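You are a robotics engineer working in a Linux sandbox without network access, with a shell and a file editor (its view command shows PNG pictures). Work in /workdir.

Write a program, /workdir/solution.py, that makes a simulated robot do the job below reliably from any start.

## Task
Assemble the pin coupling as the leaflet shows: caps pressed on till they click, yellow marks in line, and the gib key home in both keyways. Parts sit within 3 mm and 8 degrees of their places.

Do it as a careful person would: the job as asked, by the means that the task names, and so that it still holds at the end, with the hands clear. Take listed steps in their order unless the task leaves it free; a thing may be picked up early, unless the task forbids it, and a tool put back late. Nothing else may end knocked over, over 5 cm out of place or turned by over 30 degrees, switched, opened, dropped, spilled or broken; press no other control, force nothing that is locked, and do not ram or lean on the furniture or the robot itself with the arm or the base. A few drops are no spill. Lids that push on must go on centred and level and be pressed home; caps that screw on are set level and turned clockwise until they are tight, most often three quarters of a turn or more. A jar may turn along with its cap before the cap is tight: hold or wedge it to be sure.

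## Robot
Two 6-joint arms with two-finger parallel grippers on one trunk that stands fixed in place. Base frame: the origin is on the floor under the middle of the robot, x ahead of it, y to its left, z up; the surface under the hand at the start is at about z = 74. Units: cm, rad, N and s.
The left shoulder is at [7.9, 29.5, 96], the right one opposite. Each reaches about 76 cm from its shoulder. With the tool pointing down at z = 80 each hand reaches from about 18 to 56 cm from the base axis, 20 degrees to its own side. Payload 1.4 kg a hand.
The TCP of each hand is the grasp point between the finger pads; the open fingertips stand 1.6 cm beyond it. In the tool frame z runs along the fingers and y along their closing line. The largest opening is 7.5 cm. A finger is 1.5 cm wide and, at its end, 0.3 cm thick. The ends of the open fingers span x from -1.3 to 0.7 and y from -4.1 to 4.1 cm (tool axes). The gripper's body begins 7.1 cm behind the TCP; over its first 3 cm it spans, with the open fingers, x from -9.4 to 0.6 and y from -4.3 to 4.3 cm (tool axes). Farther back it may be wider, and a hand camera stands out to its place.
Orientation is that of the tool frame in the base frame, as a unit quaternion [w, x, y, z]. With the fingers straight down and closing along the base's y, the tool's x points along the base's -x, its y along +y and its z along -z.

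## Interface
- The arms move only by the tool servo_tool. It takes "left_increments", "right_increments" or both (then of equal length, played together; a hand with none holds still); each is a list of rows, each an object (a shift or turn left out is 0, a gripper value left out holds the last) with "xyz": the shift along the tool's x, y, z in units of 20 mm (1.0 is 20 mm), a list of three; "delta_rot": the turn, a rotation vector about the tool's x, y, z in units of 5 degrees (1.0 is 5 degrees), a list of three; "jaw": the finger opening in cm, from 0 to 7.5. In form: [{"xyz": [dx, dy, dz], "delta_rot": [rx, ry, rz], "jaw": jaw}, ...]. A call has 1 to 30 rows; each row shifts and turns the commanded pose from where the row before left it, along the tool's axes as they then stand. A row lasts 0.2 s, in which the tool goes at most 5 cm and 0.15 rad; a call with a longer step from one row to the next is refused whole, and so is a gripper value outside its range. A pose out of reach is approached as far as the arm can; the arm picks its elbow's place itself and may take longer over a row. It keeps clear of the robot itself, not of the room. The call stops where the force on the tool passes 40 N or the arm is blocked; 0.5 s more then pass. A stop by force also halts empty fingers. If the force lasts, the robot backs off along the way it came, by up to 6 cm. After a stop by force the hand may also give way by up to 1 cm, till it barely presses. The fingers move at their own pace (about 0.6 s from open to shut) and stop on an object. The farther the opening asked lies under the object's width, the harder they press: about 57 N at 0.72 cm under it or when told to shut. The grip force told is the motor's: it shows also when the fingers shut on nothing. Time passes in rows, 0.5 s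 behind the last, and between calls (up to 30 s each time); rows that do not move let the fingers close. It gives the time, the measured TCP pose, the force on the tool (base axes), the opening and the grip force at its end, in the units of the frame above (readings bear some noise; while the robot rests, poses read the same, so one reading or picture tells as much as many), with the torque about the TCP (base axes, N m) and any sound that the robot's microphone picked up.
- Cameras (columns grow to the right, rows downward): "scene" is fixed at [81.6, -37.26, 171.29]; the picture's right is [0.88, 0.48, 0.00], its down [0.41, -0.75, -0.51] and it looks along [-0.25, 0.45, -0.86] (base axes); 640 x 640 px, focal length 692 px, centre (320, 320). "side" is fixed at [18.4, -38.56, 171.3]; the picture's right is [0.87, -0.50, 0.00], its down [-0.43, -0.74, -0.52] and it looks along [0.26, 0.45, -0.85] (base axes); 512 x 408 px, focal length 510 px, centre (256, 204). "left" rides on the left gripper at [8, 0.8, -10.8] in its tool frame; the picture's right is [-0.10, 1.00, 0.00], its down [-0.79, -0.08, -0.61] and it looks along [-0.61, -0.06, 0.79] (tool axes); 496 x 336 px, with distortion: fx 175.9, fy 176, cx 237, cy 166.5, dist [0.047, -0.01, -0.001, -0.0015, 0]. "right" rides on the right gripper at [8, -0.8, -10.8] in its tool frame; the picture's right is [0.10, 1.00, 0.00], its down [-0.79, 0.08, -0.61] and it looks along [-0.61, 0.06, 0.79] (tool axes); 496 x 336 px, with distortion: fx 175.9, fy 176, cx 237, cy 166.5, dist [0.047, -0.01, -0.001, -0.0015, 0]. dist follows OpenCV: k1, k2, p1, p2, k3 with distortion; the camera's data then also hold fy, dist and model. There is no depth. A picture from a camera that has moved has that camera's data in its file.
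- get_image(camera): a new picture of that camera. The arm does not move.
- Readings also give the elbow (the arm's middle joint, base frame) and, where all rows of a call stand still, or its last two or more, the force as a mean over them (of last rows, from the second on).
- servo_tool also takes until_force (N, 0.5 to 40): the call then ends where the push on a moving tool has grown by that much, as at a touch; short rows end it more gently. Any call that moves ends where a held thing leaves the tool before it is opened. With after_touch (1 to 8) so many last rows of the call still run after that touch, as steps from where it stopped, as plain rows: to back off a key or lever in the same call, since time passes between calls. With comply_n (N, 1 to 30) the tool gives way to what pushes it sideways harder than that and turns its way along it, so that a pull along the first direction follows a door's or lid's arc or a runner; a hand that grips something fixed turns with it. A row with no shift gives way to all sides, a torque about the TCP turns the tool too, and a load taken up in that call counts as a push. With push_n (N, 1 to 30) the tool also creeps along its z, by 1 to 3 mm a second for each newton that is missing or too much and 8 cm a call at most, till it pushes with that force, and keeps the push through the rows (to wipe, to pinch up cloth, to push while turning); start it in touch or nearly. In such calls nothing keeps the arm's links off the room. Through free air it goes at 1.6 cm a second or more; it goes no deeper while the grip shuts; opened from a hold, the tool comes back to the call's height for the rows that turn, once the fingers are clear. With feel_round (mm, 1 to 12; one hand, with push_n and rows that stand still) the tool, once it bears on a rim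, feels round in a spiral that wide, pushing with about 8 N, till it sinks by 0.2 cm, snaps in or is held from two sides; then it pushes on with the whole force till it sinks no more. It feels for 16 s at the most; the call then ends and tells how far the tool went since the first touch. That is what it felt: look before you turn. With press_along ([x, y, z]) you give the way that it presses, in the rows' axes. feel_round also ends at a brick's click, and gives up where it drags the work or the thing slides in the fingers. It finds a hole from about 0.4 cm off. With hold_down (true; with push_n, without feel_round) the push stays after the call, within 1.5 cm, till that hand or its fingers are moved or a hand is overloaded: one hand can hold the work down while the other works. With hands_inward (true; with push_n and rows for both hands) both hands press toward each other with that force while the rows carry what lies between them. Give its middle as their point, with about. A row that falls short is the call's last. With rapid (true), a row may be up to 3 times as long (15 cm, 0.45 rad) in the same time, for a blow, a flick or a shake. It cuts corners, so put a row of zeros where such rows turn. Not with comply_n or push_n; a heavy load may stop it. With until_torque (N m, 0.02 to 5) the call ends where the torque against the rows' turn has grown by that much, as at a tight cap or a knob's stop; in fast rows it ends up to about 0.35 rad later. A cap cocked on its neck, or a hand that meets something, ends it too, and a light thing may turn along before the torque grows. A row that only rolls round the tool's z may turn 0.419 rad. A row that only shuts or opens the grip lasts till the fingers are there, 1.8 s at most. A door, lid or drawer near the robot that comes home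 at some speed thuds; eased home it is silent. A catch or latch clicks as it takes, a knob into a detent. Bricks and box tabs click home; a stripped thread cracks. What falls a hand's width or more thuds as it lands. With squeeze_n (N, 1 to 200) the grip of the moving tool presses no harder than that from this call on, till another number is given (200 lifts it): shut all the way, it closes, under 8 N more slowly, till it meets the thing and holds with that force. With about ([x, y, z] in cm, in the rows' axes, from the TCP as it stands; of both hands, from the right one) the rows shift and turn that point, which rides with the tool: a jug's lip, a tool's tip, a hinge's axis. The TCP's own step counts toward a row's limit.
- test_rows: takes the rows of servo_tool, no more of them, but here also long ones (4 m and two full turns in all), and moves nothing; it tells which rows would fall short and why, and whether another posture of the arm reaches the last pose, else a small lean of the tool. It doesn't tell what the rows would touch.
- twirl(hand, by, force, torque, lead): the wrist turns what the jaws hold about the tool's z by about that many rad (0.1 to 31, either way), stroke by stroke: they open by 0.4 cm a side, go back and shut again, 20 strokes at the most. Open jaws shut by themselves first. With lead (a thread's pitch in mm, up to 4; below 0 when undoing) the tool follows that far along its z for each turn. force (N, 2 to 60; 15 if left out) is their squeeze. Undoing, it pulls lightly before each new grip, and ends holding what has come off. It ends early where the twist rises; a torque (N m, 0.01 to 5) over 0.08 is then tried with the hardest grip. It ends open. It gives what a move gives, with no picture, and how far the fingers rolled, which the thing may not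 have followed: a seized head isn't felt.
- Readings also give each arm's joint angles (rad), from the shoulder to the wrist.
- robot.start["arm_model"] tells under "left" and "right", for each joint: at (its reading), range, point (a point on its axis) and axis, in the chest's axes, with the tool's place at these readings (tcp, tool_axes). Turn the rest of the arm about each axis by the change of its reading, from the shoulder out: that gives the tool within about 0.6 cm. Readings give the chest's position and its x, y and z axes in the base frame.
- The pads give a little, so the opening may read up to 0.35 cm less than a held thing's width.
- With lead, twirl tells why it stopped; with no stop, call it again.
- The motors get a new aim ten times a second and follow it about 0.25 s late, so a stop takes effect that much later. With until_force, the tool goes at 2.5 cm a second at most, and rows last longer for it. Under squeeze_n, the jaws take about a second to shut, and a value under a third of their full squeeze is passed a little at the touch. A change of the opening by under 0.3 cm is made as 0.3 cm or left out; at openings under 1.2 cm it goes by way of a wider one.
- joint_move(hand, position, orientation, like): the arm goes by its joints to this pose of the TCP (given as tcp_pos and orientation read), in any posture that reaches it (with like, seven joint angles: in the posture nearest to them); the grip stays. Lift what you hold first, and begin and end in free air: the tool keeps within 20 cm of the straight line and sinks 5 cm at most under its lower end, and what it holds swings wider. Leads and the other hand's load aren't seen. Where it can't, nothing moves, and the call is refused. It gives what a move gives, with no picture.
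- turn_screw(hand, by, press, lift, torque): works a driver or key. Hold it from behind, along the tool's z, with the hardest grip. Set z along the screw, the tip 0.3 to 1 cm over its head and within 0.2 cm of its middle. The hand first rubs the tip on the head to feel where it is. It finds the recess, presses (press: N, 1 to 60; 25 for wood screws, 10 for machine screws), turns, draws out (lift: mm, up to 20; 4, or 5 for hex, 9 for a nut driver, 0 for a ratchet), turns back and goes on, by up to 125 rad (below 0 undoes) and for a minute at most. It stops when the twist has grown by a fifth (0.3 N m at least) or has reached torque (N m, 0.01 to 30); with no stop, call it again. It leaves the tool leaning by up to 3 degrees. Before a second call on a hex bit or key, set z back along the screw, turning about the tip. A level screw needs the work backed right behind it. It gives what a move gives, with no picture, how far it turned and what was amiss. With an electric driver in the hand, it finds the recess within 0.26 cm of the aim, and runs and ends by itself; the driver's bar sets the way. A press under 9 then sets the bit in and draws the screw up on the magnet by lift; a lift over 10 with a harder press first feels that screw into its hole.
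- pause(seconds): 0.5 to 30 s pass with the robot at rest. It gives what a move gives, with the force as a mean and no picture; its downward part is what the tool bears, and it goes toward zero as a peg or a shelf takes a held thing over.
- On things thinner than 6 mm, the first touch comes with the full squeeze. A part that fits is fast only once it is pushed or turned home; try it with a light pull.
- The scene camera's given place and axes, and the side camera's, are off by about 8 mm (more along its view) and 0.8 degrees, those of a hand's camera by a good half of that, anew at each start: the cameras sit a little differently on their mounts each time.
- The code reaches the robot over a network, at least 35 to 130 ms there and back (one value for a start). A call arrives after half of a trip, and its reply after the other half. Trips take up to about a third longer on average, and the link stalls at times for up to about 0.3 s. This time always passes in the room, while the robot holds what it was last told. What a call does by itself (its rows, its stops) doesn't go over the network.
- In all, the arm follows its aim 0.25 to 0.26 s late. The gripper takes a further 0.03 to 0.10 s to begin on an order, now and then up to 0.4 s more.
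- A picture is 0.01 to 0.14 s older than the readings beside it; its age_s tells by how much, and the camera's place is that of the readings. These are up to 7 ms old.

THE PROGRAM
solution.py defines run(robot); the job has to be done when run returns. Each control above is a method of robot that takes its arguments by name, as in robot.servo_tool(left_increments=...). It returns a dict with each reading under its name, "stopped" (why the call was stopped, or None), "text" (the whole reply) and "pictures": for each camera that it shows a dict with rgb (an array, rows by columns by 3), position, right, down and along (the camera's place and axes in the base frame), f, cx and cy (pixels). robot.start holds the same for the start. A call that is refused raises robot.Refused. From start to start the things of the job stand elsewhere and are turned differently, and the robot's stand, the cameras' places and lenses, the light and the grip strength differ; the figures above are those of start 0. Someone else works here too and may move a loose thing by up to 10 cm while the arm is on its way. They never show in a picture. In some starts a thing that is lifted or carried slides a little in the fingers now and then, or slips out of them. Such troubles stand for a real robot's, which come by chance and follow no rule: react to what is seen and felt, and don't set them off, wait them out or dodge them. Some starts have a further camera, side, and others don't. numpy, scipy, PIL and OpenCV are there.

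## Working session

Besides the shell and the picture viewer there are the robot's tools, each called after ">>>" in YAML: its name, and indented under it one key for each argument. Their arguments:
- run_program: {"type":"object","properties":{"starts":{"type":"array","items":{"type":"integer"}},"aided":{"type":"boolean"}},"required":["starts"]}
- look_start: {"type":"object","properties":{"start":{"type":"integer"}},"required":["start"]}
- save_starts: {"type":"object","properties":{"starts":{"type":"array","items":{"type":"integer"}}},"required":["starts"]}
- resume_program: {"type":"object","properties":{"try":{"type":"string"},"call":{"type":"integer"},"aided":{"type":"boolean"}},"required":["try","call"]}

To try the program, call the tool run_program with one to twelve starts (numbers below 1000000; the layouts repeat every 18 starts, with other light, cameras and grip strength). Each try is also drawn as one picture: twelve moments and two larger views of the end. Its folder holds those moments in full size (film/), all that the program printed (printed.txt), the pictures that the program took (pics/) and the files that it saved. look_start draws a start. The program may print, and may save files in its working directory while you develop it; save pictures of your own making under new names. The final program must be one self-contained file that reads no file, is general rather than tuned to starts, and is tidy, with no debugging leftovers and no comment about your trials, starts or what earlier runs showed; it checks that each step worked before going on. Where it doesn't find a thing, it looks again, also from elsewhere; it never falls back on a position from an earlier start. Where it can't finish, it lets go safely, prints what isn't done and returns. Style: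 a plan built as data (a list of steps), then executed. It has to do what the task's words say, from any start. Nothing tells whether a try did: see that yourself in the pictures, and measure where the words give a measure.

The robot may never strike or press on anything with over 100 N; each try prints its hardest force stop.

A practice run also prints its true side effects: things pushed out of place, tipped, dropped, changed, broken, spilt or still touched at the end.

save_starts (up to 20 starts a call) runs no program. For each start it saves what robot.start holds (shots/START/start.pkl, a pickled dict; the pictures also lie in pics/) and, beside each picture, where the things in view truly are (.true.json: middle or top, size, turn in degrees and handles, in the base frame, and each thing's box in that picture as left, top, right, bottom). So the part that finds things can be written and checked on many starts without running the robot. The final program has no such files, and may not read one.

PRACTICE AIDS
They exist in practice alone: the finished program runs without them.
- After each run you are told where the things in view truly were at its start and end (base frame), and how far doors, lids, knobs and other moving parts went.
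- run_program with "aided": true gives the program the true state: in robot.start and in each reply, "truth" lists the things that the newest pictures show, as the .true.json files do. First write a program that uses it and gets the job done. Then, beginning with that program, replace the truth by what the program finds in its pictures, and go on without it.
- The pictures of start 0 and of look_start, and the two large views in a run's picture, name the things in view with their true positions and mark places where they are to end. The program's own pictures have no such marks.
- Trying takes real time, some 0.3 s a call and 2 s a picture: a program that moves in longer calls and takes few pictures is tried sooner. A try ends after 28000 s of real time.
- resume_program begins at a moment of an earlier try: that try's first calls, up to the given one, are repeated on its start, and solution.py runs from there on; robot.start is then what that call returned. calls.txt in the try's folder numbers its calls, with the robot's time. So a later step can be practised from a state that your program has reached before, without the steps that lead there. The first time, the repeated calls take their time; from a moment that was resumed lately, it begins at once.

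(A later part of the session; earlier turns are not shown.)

```bash
cd /workdir && wc -l p/* && cat p/76_grips.py
```

```text
    20 p/00_head.py
   101 p/10_geo.py
    74 p/20_kin.py
   198 p/30_shape.py
   198 p/40_parts.py
   249 p/50_view.py
   218 p/60_belief.py
   145 p/70_scene.py
   443 p/72_search.py
   127 p/74_room.py
   219 p/76_grips.py
   150 p/80_motion.py
   178 p/84_lookout.py
   323 p/88_work.py
    55 p/90_plan.py
  2698 total


# ---------------------------------------------------------------- choosing grips

TILTS = np.radians([-32, -25, -15, -5, 5, 15, 25, 33, 40, 46, 51, 55, 58, 62])
SPINS = [spun(rad(angle)) for angle in range(0, 360, 15)]
KEY_SPINS = [spun(rad(angle)) for angle in range(-45, 46, 15)]     # closing fingers turn the key in a round hole
ASKEW = np.radians([0, 22, -22])                                   # and a part that lies
MARGINS = {0.7: 0.0, 0.45: 0.3, 0.25: 1.0}     # room between an open finger and the part, and its cost
REGRIP_COST, RETRY_COST = 4.0, 3.0


@dataclass(eq=False)
class Grip:
    hold: Hold
    local: np.ndarray     # the part's pose in the tool frame


@dataclass(eq=False)
class Stance:
    """How a hand stands to a part that it takes or puts down."""
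    cost: float
    hand: Hand
    grip: Grip
    variant: np.ndarray   # a turn of the part that makes no difference to the job
    opening: float
    lift: float           # how much higher the part and the open fingers are free

    def tool(self, P):
        return P @ self.variant @ inv(self.grip.local)


@dataclass
class Route:
    """A grip for a part and the seat that it takes the part to, with the cost of the whole way."""
    cost: float = math.inf
    pick: Stance = None
    seat: Seat = None


def pad_point(tilt, rise):
    """The point of a pad that is to meet a part, that high over the pad's lowest corner."""
    ahead, _, up = attitude(0, tilt)
    outline = np.array([(PAD_NEAR, 0, -4), (PAD_NEAR, 0, PAD_END), (PAD_FAR, 0, PAD_END), (pad_far_edge(-4), 0, -4)])
    u, h = outline @ ahead, outline @ up
    k = h.argmin()
    near, far = np.interp(h[k] + rise, h[k::-1], u[k::-1]), np.interp(h[k] + rise, h[k:], u[k:])
    return up * (h[k] + rise) + ahead * min((near + far) / 2, near + 0.6)


def pinching(point, heading, tilt, rise):
    R = attitude(heading, tilt)
    return pose(point - R @ pad_point(tilt, rise), R)


def fingertips(T):
    """The height of the fingers' lowest corner."""
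    return carry(T, [(PAD_NEAR, 0, PAD_END), (PAD_FAR, 0, PAD_END)])[:, 2].min()


def variants_of(kind):
    return [pose()] if kind.keyed else SPINS


def is_sound(kind, grip):
    """Whether the fingers meet the part with their pads alone."""
    return kind.shape.distance(carry(inv(grip.local), hand_points(grip.hold.width + 0.2))).min() > 0.02


@lru_cache(maxsize=20)
def upright_grips(kind):
    grips = [Grip(hold, inv(pinching(hold.pinch, rad(heading), tilt, hold.rise)))
             for hold in kind.holds for heading in hold.headings for tilt in TILTS]
    return [grip for grip in grips if is_sound(kind, grip)]


def lying_grips(kind, P):
    """The grips for a part that doesn't stand, each with the end of it that is to come up."""
    ground, grips = carry(P, kind.shape.corners)[:, 2].min(), []
    ends = [pose()] + [pose(2 * kind.shape.middle[2] * Z, turn(math.pi * Y))] * kind.two_way
    headings = azimuth(P[:3, 2]) + np.radians([0, 180] if P[2, 2] > -0.9 else np.arange(0, 360, 30))
    for hold in [hold for hold in kind.holds if hold.lying and (abs(P[2, 2]) < 0.3 or not hold.endwise)]:
        for V in ends[:1 if hold.pinch[2] == kind.shape.middle[2] else 2]:
            point = carry(P @ V, hold.pinch)
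            rises = {min(rise, point[2] - ground - 0.14) for rise in (0.65, 0.4)}
            variants = [inv(P) @ pose(point) @ spun(angle) @ pose(-point) @ P @ V for angle in ASKEW[:1 if hold.endwise else 3]]
            grips += [(Grip(hold, inv(pinching(point, heading + hold.endwise * math.pi / 2, tilt, rise)) @ P @ V), variants)
                      for heading, tilt, rise in product(headings, TILTS, rises)]
    return [(grip, variants) for grip, variants in grips if is_sound(kind, grip)]


def hover_of(hand, T, height):
    """The pose that high over a tool's pose, drawn back along the fingers' gap as far as it has to be."""
    behind = unit(np.cross(Z, T[:3, 1]))
    hovers = [shifted(T, height * Z + back * behind) for back in (0, 1, 2.5, 4)]
    return next((hover for hover in hovers if hand.leeway_at(angles_of(hand.side, hover)) > 0.02), hovers[0])


def awkwardness(hand, T, depth, least):
    """What speaks against a tool pose from which the hand also has to rise by depth."""
    q = angles_of(hand.side, T)
    spare = hand.leeway_at(q)
    if spare > least:
        spare = min(spare, hand.leeway_at(angles_of(hand.side, shifted(T, (depth + 0.4) * Z))))
    if spare <= least:
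        return math.inf
    return 0.12 / (spare + 0.02) + ((tilt_of(T) - rad(15)) / rad(35)) ** 2 + 0.1 * q[5] ** 2


class Planner:
    """Finds how to bring one part to a seat: at once, or by way of places where it is gripped anew."""

    def __init__(self, scene, thing, care=1.0):
        self.scene, self.thing, self.kind, self.room = scene, thing, thing.kind, Room(scene, thing, care)
        self.least_leeway = 0.02 * care

    def stance(self, hand, grip, P, variants, depth):
        """The best way to have the part at P in that grip, or None."""
        best, tools = None, [P @ V @ inv(grip.local) for V in variants]
        wider = [2.2 * abs(V[1, 0]) * (self.kind is KEY) + 1.8 * norm(V[:2, 2]) for V in variants]
        costs = [awkwardness(hand, T, depth, self.least_leeway) + grip.hold.cost + more * (1 if is_upright(P) else 4) + RETRY_COST * self.scene.failures(hand, T)
                 for T, more in zip(tools, wider)]
        for i in np.argsort(costs):
            if costs[i] >= (best.cost if best else math.inf):
                break
            lift = max(depth, carry(P, self.kind.shape.corners)[:, 2].max() - fingertips(tools[i])) + 1.2
            hover = hover_of(hand, tools[i], lift)
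            for margin, cost in MARGINS.items() if hand.leeway_at(angles_of(hand.side, hover)) > self.least_leeway else ():
                opening = grip.hold.width + 2 * margin + wider[i]
                gap = self.room.hand_gap(tools[i], opening)
                if gap > 0 and all(self.room.hand_gap(T, opening) > 0 for T in (hover, (hover + tools[i]) / 2)):
                    cost += costs[i] + 4 * max(0.25 - gap, 0)
                    if not best or cost < best.cost:
                        best = Stance(cost, hand, grip, variants[i], opening, lift)
                    break
        return best

    def picks(self, P, depth, variants=None):
        """The ways to take the part from a pose, the best first."""
        if is_upright(P):
            grips = [(grip, variants or variants_of(self.kind)) for grip in upright_grips(self.kind)]
        else:
            grips = lying_grips(self.kind, P)
        stances = [self.stance(hand, grip, P, variants, depth) for hand in self.scene.hands.values() for grip, variants in grips]
        return sorted(filter(None, stances), key=lambda stance: stance.cost)

    def put(self, hand, grip, seat, short=0.0):
        """The best way to have the part in a seat, or that much short of it."""
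        stance = self.stance(hand, grip, seat.over(short), variants_of(self.kind), max(seat.depth - short, 0))
        if stance and seat.lean:
            leant = self.stance(hand, grip, seat.leant().over(short), [stance.variant], 0)
            return leant and replace(leant, cost=(leant.cost + stance.cost) / 2, lift=max(leant.lift, stance.lift))
        return stance and replace(stance, lift=stance.lift + short)

    def leg(self, picks, seat, limit=math.inf):
        """The best route to a seat with one of some grips; it has no grip if none costs less than the limit."""
        best = Route()
        for pick in picks:
            if pick.cost >= min(best.cost, limit):
                break
            put = self.put(pick.hand, pick.grip, seat)
            if put and pick.cost + put.cost < min(best.cost, limit):
                best = Route(pick.cost + put.cost, pick, seat)
        return best

    @cached_property
    def free_spots(self):
        """Points on the table with room for the part, those that both hands reach best first."""
        around = disc(max(self.kind.shape.radius + 2, 4), 0.5)
        around, spots = np.c_[around, np.full(len(around), 0.7)], []
        grid = [np.array([x, y, TABLE]) for x in range(24, 62, 2) for y in range(-40, 41, 2)]
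        for p in sorted(grid, key=lambda p: sum((norm(p - root_of(side)) - 42) ** 2 for side in SIDES.values())):
            if (len(spots) < 12 and all(norm(p - q) > 7 for q in spots)
                    and (norm(self.scene.bare - p, axis=1) < 4).sum() > 40 and self.room.gap(p + around, 0.0) > 0.1):
                spots.append(p)
        return spots

    def stands(self, anyhow=False):
        """Places where the part can stand for a while, the safest first."""
        places = sockets_for(self.scene, self.kind, self.thing)
        if 0 in self.kind.rests or anyhow:
            places += [Seat(None, pose(p)) for p in self.free_spots]
        return [replace(seat, local=seat.local @ V) for seat in places for V in (SPINS[::2] if self.kind.keyed else [pose()])]

    def beds(self):
        """Places where it can lie."""
        return [Seat(None, resting(self.kind, p, rad(tilt), rad(yaw), TABLE))
                for p in self.free_spots for tilt in self.kind.rests if 0 < abs(tilt) < 180 for yaw in range(0, 360, 30)]

    def by_stand(self, picks, seat, best):
        """The best route to a seat by way of a stand, unless another one is better."""
        lasts = self.picks(seat.T, seat.depth)[:40]
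        for stand in self.stands():
            extra = REGRIP_COST + 4 * (self.kind is PIN and not stand.rims)
            second = self.leg(lasts, replace(stand.leant(), lean=0), best.cost - extra - picks[0].cost)
            first = self.leg(picks[:40], stand, best.cost - extra - second.cost) if second.pick else Route()
            if first.pick:
                best = replace(first, cost=first.cost + second.cost + extra)
        return best

    def to_stand(self, picks):
        """A route that brings a lying part to stand, if need be after laying it down elsewhere."""
        stands = self.stands()
        best = min([Route()] + [self.leg(picks, stand) for stand in stands], key=lambda route: route.cost)
        firsts = () if best.pick else sorted((self.leg(picks, bed) for bed in self.beds()), key=lambda route: route.cost)
        for first in [route for route in firsts if route.pick]:
            seconds = self.picks(first.seat.T, 0.0)
            if any(self.leg(seconds, stand).pick for stand in stands):
                return first
        return best

    def route(self, seat):
        thing, best = self.thing, Route()
        picks = self.picks(thing.T, thing.depth, KEY_SPINS if self.kind is KEY and thing.depth < 2 else None)
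        if picks and thing.turn_known:
            best = self.leg(picks, seat)
            if best.cost > REGRIP_COST + 2:
                best = self.by_stand(picks, seat, best)
        return self.to_stand(picks) if picks and not best.pick and not is_upright(thing.T) else best
```

```bash
cd /workdir && cat p/40_parts.py && cat t77.py && cat t76.py
```

```text
# ---------------------------------------------------------------- the things of the job
# Each has z along its axis and its origin under its foot. Marks lie toward +x, keyways toward +y.

TABLE = 74.0
PLATE_TOP, FLANGE_TOP, HUB_TOP = 0.8, 5.2, 3.4
PIN_PLACES = [(3.4 * math.cos(a), 3.4 * math.sin(a)) for a in np.radians([45, 135, 225, 315])]
RACK_PITCH = (-7.2, -2.4, 2.4, 7.2)


def marked(shape, start, z):
    return shape.path((4.8, 0.3, z), (start, 0.3, z), (start, -0.3, z), (4.8, -0.3, z))


def lower_half():
    holes = [Drum(0.53, FLANGE_TOP - 1.6, 9, at) for at in PIN_PLACES] + [Drum(1.03, FLANGE_TOP - 1, 9)]
    shape = Shape(Drum(3, PLATE_TOP, FLANGE_TOP - 1)).box((-6, 6), (-6, 6), (0, PLATE_TOP))
    shape.drum(4.9, FLANGE_TOP - 1.8, FLANGE_TOP, (0, 0.03), holes=holes).mouth(1.0, FLANGE_TOP, bevel=0.06)
    for at in PIN_PLACES:
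        shape.mouth(0.5, FLANGE_TOP, at, bevel=0.06)
        shape.solids.append(Drum(0.7, PLATE_TOP, PLATE_TOP + 0.5, 4.8 * np.sign(at)))
    return marked(shape, 3.52, FLANGE_TOP)


def upper_half():
    shape = Shape().drum(4.9, 0, 1.4, (0.05, 0.05), holes=[Drum(1.15, -1, 3, at) for at in PIN_PLACES])
    shape.drum(1.9, 1.4, HUB_TOP, (0, 0.05), holes=[Drum(1.02, 1, 4), block((-0.33, 0.33), (0, 1.36), (1, 4))])
    for at in PIN_PLACES:
        shape.mouth(1.15, 1.4, at).mouth(1.15, 0, at, up=-1)
    shape.mouth(1.02, HUB_TOP, notch=0.36)
    shape.path((0.34, 1.02, HUB_TOP), (0.34, 1.36, HUB_TOP), (-0.34, 1.36, HUB_TOP), (-0.34, 1.02, HUB_TOP))
    return marked(shape, 3.0, 1.4)


def shaft():
    shape = Shape().drum(1.0, 0, 6.2, (0.08, 0.08), holes=[block((-0.33, 0.33), (0.68, 2), (-1, 7))], notch=0.33)
    return with_keyway(shape)


def with_keyway(shape):
    return shape.path((0.33, 0.94, 0), (0.33, 0.94, 6.2), (0.33, 0.68, 6.2),
                      (-0.33, 0.68, 6.2), (-0.33, 0.94, 6.2), (-0.33, 0.94, 0))


def gib_key():
    shape = Shape(block((-0.3, 0.3), (-0.3, 0.3), (0, 2.6)), block((-0.3, 0.3), (-0.3, 1.1), (2.5, 3.9)),
                  contrast=0.85, inner=0.25)
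    profile = [(-0.3, 0), (0.3, 0), (0.3, 2.5), (1.1, 2.5), (1.1, 3.9), (-0.3, 3.9), (-0.3, 0)]
    for x in (-0.3, 0.3):
        shape.path(*[(x, y, z) for y, z in profile])
    for y, z in profile[1:]:
        shape.path((-0.3, y, z), (0.3, y, z))
    return shape


def pin():
    shape = Shape(contrast=0.78).drum(0.5, 0, 1.35, (0.12, 0)).drum(0.8, 1.35, 1.8, (0.03, 0.04))
    return shape.drum(0.5, 1.8, 3.8, (0, 0.04)).drum(0.3, 3.8, 4.5, (0, 0.04))


def centring_piece():
    return Shape().drum(1.0, 0, 0.6, (0.1, 0)).drum(1.6, 0.6, 1.6, (0.05, 0.05)).drum(1.0, 1.6, 2.2, (0, 0.1))


def ring(height, bore, bevel, fuzz):
    shape = Shape(fuzz=fuzz).drum(1.1, 0, height, (bevel, bevel), holes=[Drum(bore, -1, 3)])
    return shape.mouth(bore, height).mouth(bore, 0, up=-1)


def cap():
    return Shape().drum(0.79, 0, 1.1, (0.05, 0.1)).mouth(0.33, 0, up=-1)


def rack(length, width, height, holes=(), pegs=()):
    shape = Shape().box((-length / 2, length / 2), (-width / 2, width / 2), (0, height))
    for x, r in holes:
        shape.mouth(r, height, (x, 0), bevel=0)
    shape.solids += [Drum(0.78, height, 2.0, (x, 0)) for x in pegs]
    return shape


def leaflet():
    panel = [(0, -21.2, 0), (0, 21.2, 0), (15.5, 21.2, 26.1), (15.5, -21.2, 26.1)]
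    return Shape(Hull(panel + [(19.3, -21.2, 0), (19.3, 21.2, 0)])).path(*panel, panel[0])


@dataclass(eq=False)
class Hold:
    """A way to have a part between the pads."""
    width: float
    pinch: tuple             # the point between the pads
    rise: float              # how high that is over the fingertips
    headings: tuple = (0,)   # of the fingers, in degrees, when the part stands
    lying: bool = True       # it also serves when the part doesn't
    cost: float = 0.0
    endwise: bool = False    # the pads are on its two ends


@dataclass(eq=False)
class Kind:
    name: str
    shape: Shape
    colour: str
    count: int = 1
    rests: tuple = (0,)      # the tilts, in degrees, at which it can rest on a table
    keyed: bool = False      # its turn about its own axis matters
    two_way: bool = False    # either end may be up
    mark: tuple = None       # where its yellow mark is
    ends: tuple = ()         # z and the way that it faces for ends that differ by a dark hole alone, and which has it
    sockets: tuple = ()      # x, z, depth, and by how many degrees each thing that can stand there leans
    holds: tuple = ()
    squeeze: float = 200
    give: float = 0.37       # by how much the fingers may shut under its width
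    mass: float = 0.0
    wobble: float = 0.3      # by how many degrees it can lean in its seat
    also: tuple = ()         # other colours that show on it

    @property
    def shows(self):
        return self.colour, *self.also


BASE = Kind("lower half", lower_half(), "grey", keyed=True, mark=(4.2, 0, FLANGE_TOP), also=("dark",))
LEAFLET = Kind("leaflet", leaflet(), "grey", keyed=True, also=("dark", "red", "tan", "yellow"))
PIN_RACK = Kind("pin rack", rack(19.0, 4.6, 2.0, [(x, 0.54) for x in RACK_PITCH]), "tan", keyed=True,
                sockets=tuple((x, 0.6, 1.4, {"pin": 0, "gib key": 18}) for x in RACK_PITCH))
WASHER_RACK = Kind("washer rack", rack(18.8, 4.4, 1.17, pegs=RACK_PITCH), "tan", keyed=True,
                   sockets=tuple((x, 2.0, 0.5, {"washer": 0}) for x in RACK_PITCH))
KEY_RACK = Kind("key rack", rack(19.0, 5.0, 2.0, [(-6.4, 1.04), (0, 1.04), (6.4, 0.46)]), "tan", keyed=True,
                sockets=((6.4, 0.6, 1.4, {"gib key": 0}),))
CENTRING = Kind("centring piece", centring_piece(), "tan", rests=(0, 43, 90), two_way=True,
                holds=(Hold(3.2, (0, 0, 1.33), 0.38), Hold(2.0, (0, 0, 1.98), 0.25, cost=3.0)))
PIN = Kind("pin", pin(), "grey", 4, rests=(0, 98.5), wobble=1.2,
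           holds=(Hold(1.0, (0, 0, 2.8), 0.65), Hold(1.0, (0, 0, 3.35), 0.5, cost=1.5),
                  Hold(1.0, (0, 0, 0.6), 0.5, (), cost=3.0), Hold(4.5, (0, 0, 2.25), 0.5, (), cost=5.0, endwise=True)))
WASHER = Kind("washer", ring(0.4, 0.53, 0.04, 0.15), "yellow", 4, two_way=True, also=("tan",),
              holds=(Hold(2.2, (0, 0, 0.2), 0.45), Hold(2.2, (0, 0, 0.3), 0.16, cost=2.0)))
BUFFER = Kind("buffer", ring(1.6, 0.51, 0.14, 0.5), "dark", 4, rests=(0, 90), two_way=True,
              holds=(Hold(2.2, (0, 0, 0.9), 0.55), Hold(1.6, (0, 0, 0.8), 0.7, (), cost=3.0, endwise=True)), squeeze=40, give=0.7)
CAP = Kind("cap", cap(), "red", 4, rests=(0, 90, 180), ends=((0, -1, True), (1.1, 1, False)),
           holds=(Hold(1.6, (0, 0, 0.65), 0.42), Hold(1.1, (0, 0, 0.55), 0.6, (), cost=3.0, endwise=True)), squeeze=35)
UPPER = Kind("upper half", upper_half(), "grey", keyed=True, mark=(3.9, 0, 1.4), mass=0.6, also=("dark", "tan", "yellow"),
             holds=(Hold(3.8, (0, 0, 2.4), 0.65, tuple(range(0, 360, 15))),))
SHAFT = Kind("shaft", shaft(), "grey", rests=(0, 90), keyed=True, two_way=True, mass=0.15,
             holds=(Hold(2.0, (0, 0, 4.6), 0.7, tuple(a for a in range(0, 360, 15) if 20 < a % 180 < 160)),
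                    Hold(2.0, (0, 0, 3.1), 0.7, (), cost=2.0), Hold(6.2, (0, 0, 3.1), 0.7, (), cost=4.0, endwise=True)))
KEY = Kind("gib key", gib_key(), "dark", rests=(90, -90), keyed=True,
           holds=(Hold(0.6, (0, 0.95, 3.3), 0.5, (90, 270), False), Hold(0.6, (0, 0.4, 3.3), 0.55, (90, 270), False),
                  Hold(1.4, (0, 0.4, 3.2), 0.4, (), cost=0.5), Hold(0.6, (0, 0, 1.2), 0.4, (), cost=3.0),
                  Hold(3.9, (0, 0, 1.95), 0.4, (), cost=4.0, endwise=True)))
KEYWAY, PLAIN_SHAFT = with_keyway(Shape(*SHAFT.shape.solids)), Shape().drum(1.0, 0, 6.2, (0.08, 0.08))
RACKS = (PIN_RACK, WASHER_RACK, KEY_RACK)
FIXTURES = (BASE, *RACKS)
PARTS = (UPPER, SHAFT, CENTRING, PIN, BUFFER, CAP, WASHER, KEY)


# ---------------------------------------------------------------- the gripper, in the tool frame

PAD_NEAR, PAD_FAR, PAD_END, PAD_FLARE = 0.65, -0.45, 1.6, 0.92
FINGER = ((PAD_END, -0.03, 0.28), (-1.11, 0.1, 0.77), (-4.9, 0.28, 2.35), (-7.1, 0.28, 2.35))  # z, inner y, outer y
HAND_BODY = (block((-9.4, 0.6), (-4.3, 4.3), (-10.8, -6.6)), block((-8.2, -0.6), (-3.8, 3.8), (-21, -10.8)))
HAND_CAMERA = (block((-1, 8), (-1.4, 1.4), (-12.6, -11.2)),
               Hull([(x, y, z) for y in (-2.4, 2.4) for x, z in ((8.4, -10.2), (10, -12), (8.4, -13.4), (6.8, -11.6))]))


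def pad_far_edge(z):
    return PAD_FAR - PAD_FLARE * (PAD_END - z)


def finger_solids(sign, width):
    def section(z, inner, outer):
        return [(x, sign * (width / 2 + y), z) for x in (PAD_NEAR, pad_far_edge(z)) for y in (inner, outer)]
    return [Hull(section(*a) + section(*b)) for a, b in zip(FINGER, FINGER[1:])]


@lru_cache(maxsize=200)
def gripper(width):
    """Fingers and body at an opening, with the finger edges that the hand's own camera sees."""
    shape = Shape(*finger_solids(1, width), *finger_solids(-1, width), *HAND_BODY, slack=0.05)
    for sign in (1, -1):
        shape.path(*[(PAD_NEAR, sign * (width / 2 + y), z) for z, y in [(PAD_END, 0.05)] + [(f[0], f[2]) for f in FINGER[:3]]])
        shape.path(*[(pad_far_edge(z), sign * (width / 2 + y), z) for z, y, _ in FINGER[:2]])
    return shape


@lru_cache(maxsize=1)
def hand_skin():
    """Points on the shut hand: each with the side that it moves to on opening and the room that it needs."""
    rows = []
    for sign in (1, -1):
        for solid, step in zip(finger_solids(sign, 0), (0.3, 0.6, 0.9)):
            p = skin_of(solid, step)
            rows.append(np.c_[p, np.full(len(p), sign), 0.12 + 0.06 * (PAD_END - p[:, 2])])
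    for solid, step in zip(HAND_BODY + HAND_CAMERA, (1.0, 2.0, 0.8, 0.8)):
        p = skin_of(solid, step)
        rows.append(np.c_[p, np.zeros(len(p)), np.full(len(p), 0.7)])
    return np.vstack(rows)
from t76 import *
import cProfile,pstats
for spec in sys.argv[1:]:
    name,seed,*tilt=spec.split(':'); S,th,seat,path=case(name,int(seed),*map(float,tilt))
    for care in CARES:
        t0=time.time(); P=Planner(S,th,care); pk=P.picks(th.T,0); t1=time.time(); route=P.route(seat)
        print(spec,care,th.middle,'yaw %.0f'%deg(azimuth(th.T[:3,2])),len(pk),[(p.hand.name[0],p.grip.hold.width,round(deg(tilt_of(p.tool(th.T)))),round(p.cost,1)) for p in pk[:4]],'%.1fs %.1fs'%(t1-t0,time.time()-t1),route.pick and ('D' if route.seat is seat else 'S' if is_upright(route.seat.T) else 'B'),flush=True)
        if route.pick: break
"Monte Carlo: is there a route for a part dropped at random?"
from off import *
import glob,random
STEP={'centring piece':'centringpiece','pin':'pin3','washer':'washer2','buffer':'buffer2','cap':'cap2','shaft':'shaft','gib key':'gibkey'}
def case(name,seed,tilt=None):
    rng=np.random.default_rng(seed); kind=KINDS[name]
    paths=sorted(glob.glob(f'runs/014_*/state_*_{STEP[name]}.pkl')); path=paths[seed%len(paths)]
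    W,done=load_pk(path); S=W.scene; S.empty=[]; S.upset=True; S.shunned=[]
    step=[s for s in PLAN if s.name.replace(' ','')==STEP[name]][0]
    seat=Seat(done[step.on],pose(step.at),step.rims,step.bite,step.force,step.clicks)
    th=[t for t in S.all(kind) if t.state=='loose'][0]; a=th.middle
    tilts=[t for t in kind.rests if t] or [0]
    while True:
        p=a+(seat.T[:3,3]-a)*rng.uniform(.1,.9)+np.r_[rng.normal(0,4,2),0]
        T=resting(kind,p,rad(tilt if tilt is not None else tilts[rng.integers(len(tilts))]),rng.uniform(0,6.3),TABLE)
        if Search(S,[],th).gaps(carry(T,kind.shape.skin)).min()>0 and 22<p[0]<72: break
    th.reset(T,level_spread(T,.1,2)); th.depth=0; th.turn_known=kind is not SHAFT; th.merit=1.6
    return S,th,seat,path
if __name__=='__main__':
  for name in sys.argv[2:]:
    name,_,tilt=name.partition('@'); res=[]; t0=time.time()
    for seed in range(int(sys.argv[1])):
        S,th,seat,path=case(name,seed,float(tilt) if tilt else None); r='-'
        for care in CARES:
            P=Planner(S,th,care); route=P.route(seat)
            if route.pick:
                r=('D' if route.seat is seat else 'S' if is_upright(route.seat.T) else 'B')+{1.0:'',.5:"'",.1:'"'}[care]; break
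        else:
            r='x' if not P.picks(th.T,0) else 'n'
            r+=f"({seed}:{th.middle[0]:.0f},{th.middle[1]:.0f} g{Search(S,[],th).gaps(carry(th.T,th.kind.shape.skin)).min():.1f})"
        res.append(r)
    print(name,tilt,'%.0fs'%(time.time()-t0),' '.join(res),flush=True)
```

```bash
cd /workdir && cat p/88_work.py p/90_plan.py
```

```text
# ---------------------------------------------------------------- taking parts and putting them in

LINED_UP = 0.1        # how far beside its seat a part may stand before it is pushed in
HOME = 0.25           # and how far from its place when it is in
PRESS_FORCE = 12.0
TRIES = 16


def centred(hold, grip):
    """A part's pose in the tool frame once the pads have squared and centred it."""
    R = turn(np.cross(grip[:3, 2], unit(grip[:3, 2] * (Y if hold.endwise else 1 - Y)))) @ grip[:3, :3]
    if hold in KEY.holds:
        face = R[:, abs(R[1]).argmax()]
        R = turn(np.cross(face, np.sign(face[1]) * Y)) @ R
    return pose(carry(grip, hold.pinch) * (1, 0, 1) - R @ hold.pinch, R)


def offset(thing, seat):
    """Where a part's foot stands in a seat's frame."""
    return carry(inv(seat.T), thing.T[:3, 3])


def turn_in(thing, seat):
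    return azimuth((inv(seat.T) @ thing.T)[:3, 0])


def has_caught(thing, seat):
    return is_upright(thing.T) and -0.8 < offset(thing, seat)[2] < seat.bite and norm(offset(thing, seat)[:2]) < 0.9


def is_aligned(thing, seat):
    return not thing.kind.keyed or abs(turn_in(thing, seat)) < rad(6)


class Worker:
    def __init__(self, robot):
        self.scene = Scene(robot)
        self.motion = Motion(robot, self.scene)
        self.lookout = Lookout(self.scene, self.motion)
        self.attempt = None     # the hand at work and the pose that it is to go to

    # ---- taking

    def reach_for(self, thing, stance):
        """Brings the open fingers round a part, looking at it on the way."""
        hand, motion = stance.hand, self.motion

        def tool(height=0.0):
            return steadied(hand, shifted(stance.tool(thing.T), height * Z), Z)

        self.attempt = hand, tool()
        motion.travel(hand, hover_of(hand, tool(), stance.lift), tool(), max(stance.opening, stance.grip.hold.width + 2))
        self.lookout.confirm(hand, thing, 0.6 if is_upright(thing.T) else 0.25)
        motion.line(hand, hover_of(hand, tool(), stance.lift - 0.6), jaw=stance.opening)
        self.lookout.confirm(hand, thing)
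        motion.lower(hand, tool(0.3), TOUCH_FORCE + 6, step=0.5)
        for share in (1.0, 0.8, 0.7, 0.7):
            self.scene.look(hand.name, thing)
            miss = (tool() - hand.T)[:3, 3]
            if norm(miss[:2]) < 0.2 and abs(miss[2]) < 0.12:
                break
            motion.line(hand, shifted(tool(), (share - 1) * miss), until_force=TOUCH_FORCE + 6)
        if not thing.depth and 0 < fingertips(tool()) - carry(thing.T, thing.kind.shape.corners)[:, 2].min() < 0.2:
            motion.lower(hand, tool(-0.8), TOUCH_FORCE - 2, step=0.15)
        return norm((hand.T - tool())[:3, 3]) < 0.6

    def grasp(self, thing, stance):
        hand, hold, kind = stance.hand, stance.grip.hold, thing.kind
        if self.reach_for(thing, stance):
            hand.idle = hand.force
            self.motion.jaw(hand, 0, squeeze_n=kind.squeeze)
        if not -kind.give < hand.width - hold.width < 0.12:
            self.motion.jaw(hand, stance.opening)
            self.motion.rise(hand, 1.0, stance.lift)
            thing.checked = False
            if thing.depth:
                self.scene.lose(thing)
            raise Trouble(f"the fingers missed the {kind.name}")
        thing.rebase(stance.variant)
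        spin = 0.5 + deg(math.sqrt(thing.doubt(hand)[5, 5])) * (kind is not KEY)
        thing.reset(centred(hold, inv(hand.T) @ thing.T), spread_of(0.02, 0.02, 0.02, 0.3, 0.3, spin), hand)
        hand.held, hand.hold, thing.state = thing, hold, "held"
        hand.allow_slip(0.08, 1.5, 0.05 + 0.05 * hold.width)

    # ---- putting in

    def observe(self, hand, seat, thing):
        """Looks at a part and its seat with the hand's own camera and, at a seat with a rim, with the other's."""
        if hand.held:
            hand.allow_slip(0.015, 0.3)
        stack = [seat.parent] + self.scene.on(seat.parent) * (seat.parent.kind is PIN) if seat.parent else []
        return [self.scene.look(watcher.name, *stack, thing) for watcher in [hand] + [self.motion.other(hand)] * bool(seat.rims)]

    def line_up(self, hand, seat, tool, rim):
        """Comes down to just over a rim, looking after each step."""
        for height in [1.0] * bool(norm(offset(hand.held, seat)[:2]) > 0.4) + [0.55, 0.5, 0.45]:
            self.motion.line(hand, tool(rim + height), until_force=TOUCH_FORCE + 6)
            self.observe(hand, seat, hand.held)
            if height < 1 and norm(offset(hand.held, seat)[:2]) < LINED_UP:
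                break

    def push(self, hand, seat, force, **options):
        self.motion.press(hand, force, seat.T[:3, 2], **options)
        hand.allow_slip(0.05, 1)
        self.observe(hand, seat, hand.held)

    def insert(self, hand, seat, tool, feel):
        """Lowers the held part into a seat, feeling round on a rim if asked to. Returns whether it has caught."""
        thing, last_rim = hand.held, min(seat.rims, default=0.0)
        for rim in seat.rims:
            self.line_up(hand, seat, tool, rim)
        hand.idle = hand.force
        if seat.parent in self.scene.all(BASE, PIN, UPPER):
            self.scene.begun = [(thing.kind, seat)]
        for force in (TOUCH_FORCE, TOUCH_FORCE + 5):
            self.motion.lower(hand, tool(-1.0), force, up=seat.over(1)[:3, 3] - seat.T[:3, 3])
            hand.allow_slip(0.05, 1)
            self.observe(hand, seat, thing)
            height = (thing.T - seat.T)[2, 3]
            if height < max(seat.bite, HOME) or abs(height - last_rim) < 0.15:
                break
        if seat.rims and not has_caught(thing, seat) and (feel or height < last_rim - 0.15):
            self.push(hand, seat, PRESS_FORCE, feel_round=3)
        return has_caught(thing, seat) or not seat.rims

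    def press_home(self, hand, seat):
        clicks, force = self.motion.clicks, max(seat.force, PRESS_FORCE)
        for more in (0, 5) if seat.force or (seat.rims and offset(hand.held, seat)[2] > HOME / 2) else ():
            self.push(hand, seat, force + more)
            if self.motion.clicks > clicks if seat.clicks else offset(hand.held, seat)[2] < HOME / 2:
                break

    def stance_at(self, hand, seat):
        """How a hand can have its part in a seat or, failing that, deep enough to let go of it."""
        grip, most = Grip(hand.hold, hand.held.local), seat.bite - 0.1 if seat.rims else 1.0
        for care, short in [(care, 0.0) for care in CARES] + [(CARES[-1], most / 2), (CARES[-1], most)]:
            stance = Planner(self.scene, hand.held, care).put(hand, grip, seat, short)
            if stance:
                return stance
        raise Trouble(f"no room to put the {hand.held.kind.name} in as it is held")

    def put(self, hand, seat):
        """Takes the held part to a seat and leaves it there."""
        thing, motion, pushes = hand.held, self.motion, 0

        def tool(height):
            return steadied(hand, seat.over(height) @ stance.variant @ inv(thing.local), thing.local[:3, 3])

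        for _ in range(5):
            stance = self.stance_at(hand, seat)
            self.attempt = hand, tool(0)
            motion.travel(hand, hover_of(hand, tool(0), stance.lift), tool(0))
            if seat.rims:
                self.lookout.watch(hand, tool(min(seat.rims)), tool(0))
            self.observe(hand, seat, thing)
            if norm(twist_of(inv(stance.grip.local) @ thing.local) * (1, 1, 1, 3, 3, 0)) > 0.5:
                continue
            if self.insert(hand, seat, tool, feel=pushes > 0):
                self.press_home(hand, seat)
                return self.let_go(hand, seat, stance)
            height, pushes = offset(thing, seat)[2], pushes + 1
            motion.rise(hand, seat.depth + 0.4 - height, max(stance.lift - height, 1.0))
            hand.allow_slip(0.05, 1, 0.1)
            if pushes == 2:
                self.scene.shunned.append(self.attempt)
            elif pushes > 2:
                break
        raise Trouble(f"the {thing.kind.name} doesn't go in")

    def let_go(self, hand, seat, stance):
        """Opens the fingers, lifts them clear and looks whether the part has stayed."""
        thing, place = hand.held, seat.turned(turn_in(hand.held, seat))
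        if seat.lean:
            self.motion.line(hand, place.leant(0.85).over(0.15) @ inv(thing.local), partly=True, until_force=TOUCH_FORCE + 6)
        hand.held, thing.state = None, "loose"
        self.settle(thing, place.leant())
        if seat.parent in self.scene.all(*RACKS):
            seat.parent.loosen(level_spread(seat.parent.T, 0.1, 0.5, 0, 0))
        if seat.parent in self.scene.all(PIN):
            seat.parent.loosen(spread_of(0.01, 0.01, 0, PIN.wobble, PIN.wobble, 0))
        self.motion.jaw(hand, stance.opening)
        self.motion.rise(hand, 1.0, stance.lift)
        thing.checked = is_upright(place.T)
        if thing.checked and not self.has_stayed(hand, thing, place):
            self.scene.lose(thing)
            raise Trouble(f"the {thing.kind.name} hasn't stayed in its place")
        if thing.checked and thing.kind is SHAFT:
            self.lookout.find_keyway(thing)

    def settle(self, thing, place):
        """Takes a part to be at rest in a place."""
        room = deg(place.lean) / 6
        spread = level_spread(place.T, 0.03 * (1 + room) if place.rims else 0.3, 2 + room, thing.kind.wobble + room, 0.12)
        thing.reset(place.local, spread, place.parent)
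        thing.depth = place.depth

    def has_stayed(self, hand, thing, place):
        """Whether a part shows in its place from two sides."""
        own, *others = views = self.observe(hand, place, thing)
        merit = self.judge(views, thing, place)
        if merit > CLEAR_MERIT and all(Search(self.scene, [view], thing).worth()[0] > GOOD_MERIT for view in others):
            return True
        for viewer in islice(self.lookout.circle(thing, thing.middle, azimuth(thing.middle - own.eye)), 2):
            merit = self.judge([self.scene.look(viewer.name, thing)], thing, place)
            if merit > CLEAR_MERIT:
                break
        return merit > DOUBTFUL_MERIT

    def judge(self, views, thing, place):
        """How well some pictures bear out a part in its place, or else leaning, higher up or turned; it is taken to be there."""
        search = Search(self.scene, views, thing)
        merit = search.worth()[0]
        others = place.leanings() + (place.heights() if merit < SURE_MERIT else [])
        others += [place.turned(quarter * math.pi / 2) for quarter in (1, 2, 3) if thing.kind.mark]
        rival, other = search.best_of(thing.kind, others)
        if rival > max(merit + 0.15, CLEAR_MERIT):
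            self.settle(thing, other)
            return rival
        return merit

    def set_down(self, hand):
        """Stands or lays the held part where there is room for it."""
        planner, grip = Planner(self.scene, hand.held), Grip(hand.hold, hand.held.local)
        on_table = [place for place in planner.stands(anyhow=True) if not place.rims]
        for places, short in ((planner.stands(), 0.0), (planner.beds(), 0.0), (on_table + planner.beds(), 1.0)):
            for place in places:
                stance = planner.put(hand, grip, place, short)
                if stance and self.scene.failures(hand, stance.tool(place.T)) < 0.5:
                    return self.put(hand, place)
        raise GiveUp(f"no place for the {hand.held.kind.name}")

    # ---- whole steps

    def choose(self, kind, seat):
        """A loose part of a kind and its route to a seat. One that lies goes first, while there is most room."""
        scene = self.scene
        for thing in [thing for thing in scene.all(kind) if thing.state == "loose" and not thing.checked]:
            self.lookout.inspect(thing)

        def rank(choice):
            care, thing = choice
            return scene.doubts(thing), care == CARES[-1], is_upright(thing.T), -care, norm(thing.middle - seat.T[:3, 3])

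        for care, thing in sorted(product(CARES, [thing for thing in scene.all(kind) if thing.state == "loose"]), key=rank):
            if not thing.turn_known and is_upright(thing.T):
                self.lookout.find_keyway(thing)
            route = Planner(self.scene, thing, care).route(seat)
            if route.pick:
                return thing, route
        return None, None

    def bring(self, thing, route):
        stance = route.pick
        self.grasp(thing, stance)
        self.motion.rise(stance.hand, thing.depth + 0.4, thing.depth + 2, thing.T[:3, 2] if thing.depth else Z)
        self.scene.look(stance.hand.name, thing)
        self.put(stance.hand, route.seat)

    def press_again(self, thing, seat):
        """Grips a part that has caught in its seat anew and presses it on."""
        planner = Planner(self.scene, thing, 0.5)
        stance = next((pick for pick in planner.picks(thing.T, thing.depth) if planner.put(pick.hand, pick.grip, seat)), None)
        if not stance:
            raise Trouble(f"no room to press the {thing.kind.name} on")
        self.grasp(thing, stance)
        self.press_home(stance.hand, replace(seat, force=max(seat.force, PRESS_FORCE)))
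        self.let_go(stance.hand, seat, replace(stance, lift=max(stance.lift, seat.depth + 1.2)))

    def free_hands(self):
        for hand in self.scene.hands.values():
            if hand.held:
                self.set_down(hand)

    def fit_part(self, kind, seat):
        """Brings a part of a kind home in a seat and returns it."""
        clicks, presses, swings = self.motion.clicks, 0, [0.0, 0.5, -0.5]
        self.scene.shunned, self.scene.begun, self.scene.empty = [], [], []
        for _ in range(TRIES):
            try:
                self.attempt = None
                self.free_hands()
                self.lookout.seek_lost()
                thing = next((thing for thing in self.scene.all(kind) if has_caught(thing, seat)), None)
                if thing and not thing.turn_known:
                    self.lookout.find_keyway(thing)
                if thing and is_aligned(thing, seat):
                    if norm(offset(thing, seat)) < HOME and (not seat.clicks or self.motion.clicks > clicks or presses > 1):
                        thing.state = "seated"
                        thing.attach(seat.parent)
                        return thing
                    presses += 1
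                    self.press_again(thing, seat)
                    continue
                thing, route = self.choose(kind, seat)
                if thing and (self.scene.doubts(thing) + len(swings) < 5 or not swings):
                    self.bring(thing, route)
                elif swings:
                    self.lookout.survey(swings.pop(0))
                else:
                    raise GiveUp(f"no {kind.name} can be found or reached")
            except (Trouble, ArithmeticError, ValueError, cv2.error) as trouble:
                print(trouble)
                self.scene.shunned += [self.attempt] * bool(self.attempt)
        raise GiveUp(f"the {kind.name} could not be put in")

    def stand_down(self):
        """Lets go of what is held, over the table if there is no better place, and draws both hands back."""
        for action in (self.free_hands, self.free_hands, self.lay_down, self.motion.park_both):
            try:
                action()
            except (Trouble, GiveUp) as trouble:
                print(trouble)

    def lay_down(self):
        for hand in self.scene.hands.values():
            if hand.held:
                self.motion.lower(hand, shifted(hand.T, (TABLE - fingertips(hand.T)) * Z), TOUCH_FORCE, step=0.5)
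                self.scene.forget(hand.held)
                hand.held = None
                self.motion.jaw(hand, hand.width + 1.5)
                self.motion.rise(hand, 4.0, 6.0)


# ---------------------------------------------------------------- the plan

@dataclass
class Step:
    name: str
    kind: Kind
    on: str          # the step whose part carries it
    at: tuple        # its place in that part's frame
    rims: tuple      # the rest is as in Seat
    bite: float
    force: float = 0.0
    clicks: bool = False


PINS = list(enumerate(sorted(PIN_PLACES), 1))
PLAN = [
    Step("centring piece", CENTRING, "lower half", (0, 0, FLANGE_TOP - 0.6), (0.6,), 0.35),
    *[Step(f"pin {i}", PIN, "lower half", (*at, FLANGE_TOP - 1.3), (1.3,), 1.0) for i, at in PINS],
    *[Step(f"washer {i}", WASHER, f"pin {i}", (0, 0, 1.8), (2.7,), 1.7) for i, _ in PINS],
    *[Step(f"buffer {i}", BUFFER, f"pin {i}", (0, 0, 2.2), (2.3,), 1.9, 20) for i, _ in PINS],
    *[Step(f"cap {i}", CAP, f"pin {i}", (0, 0, 3.9), (0.6,), 0.45, 25, clicks=True) for i, _ in PINS],
    Step("upper half", UPPER, "lower half", (0, 0, FLANGE_TOP + 1.0), (2.75, 1.5), 1.2),
    Step("shaft", SHAFT, "upper half", (0, 0, 0.6), (2.8,), 2.4),
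    Step("gib key", KEY, "upper half", (0, 1.02, HUB_TOP - 2.5), (5.9, 2.5), 2.1, 20),
]


def find_base(worker):
    worker.lookout.first_look()
    for swing in (0.0, 0.5, -0.5):
        worker.lookout.survey(swing)
        if worker.scene.all(BASE):
            return worker.scene.all(BASE)[0]
    raise GiveUp("the lower half can't be found")


def carry_out(worker, step, done):
    seat = Seat(done[step.on], pose(step.at), step.rims, step.bite, step.force, step.clicks)
    done[step.name] = worker.fit_part(step.kind, seat)


def run(robot):
    worker, done = Worker(robot), {}
    try:
        done["lower half"] = find_base(worker)
        for step in PLAN:
            carry_out(worker, step, done)
    except GiveUp as reason:
        print(reason)
    finally:
        worker.stand_down()
        left = [step.name for step in PLAN if step.name not in done]
        print("Not done: " + ", ".join(left) if left else "The coupling is assembled.")
```

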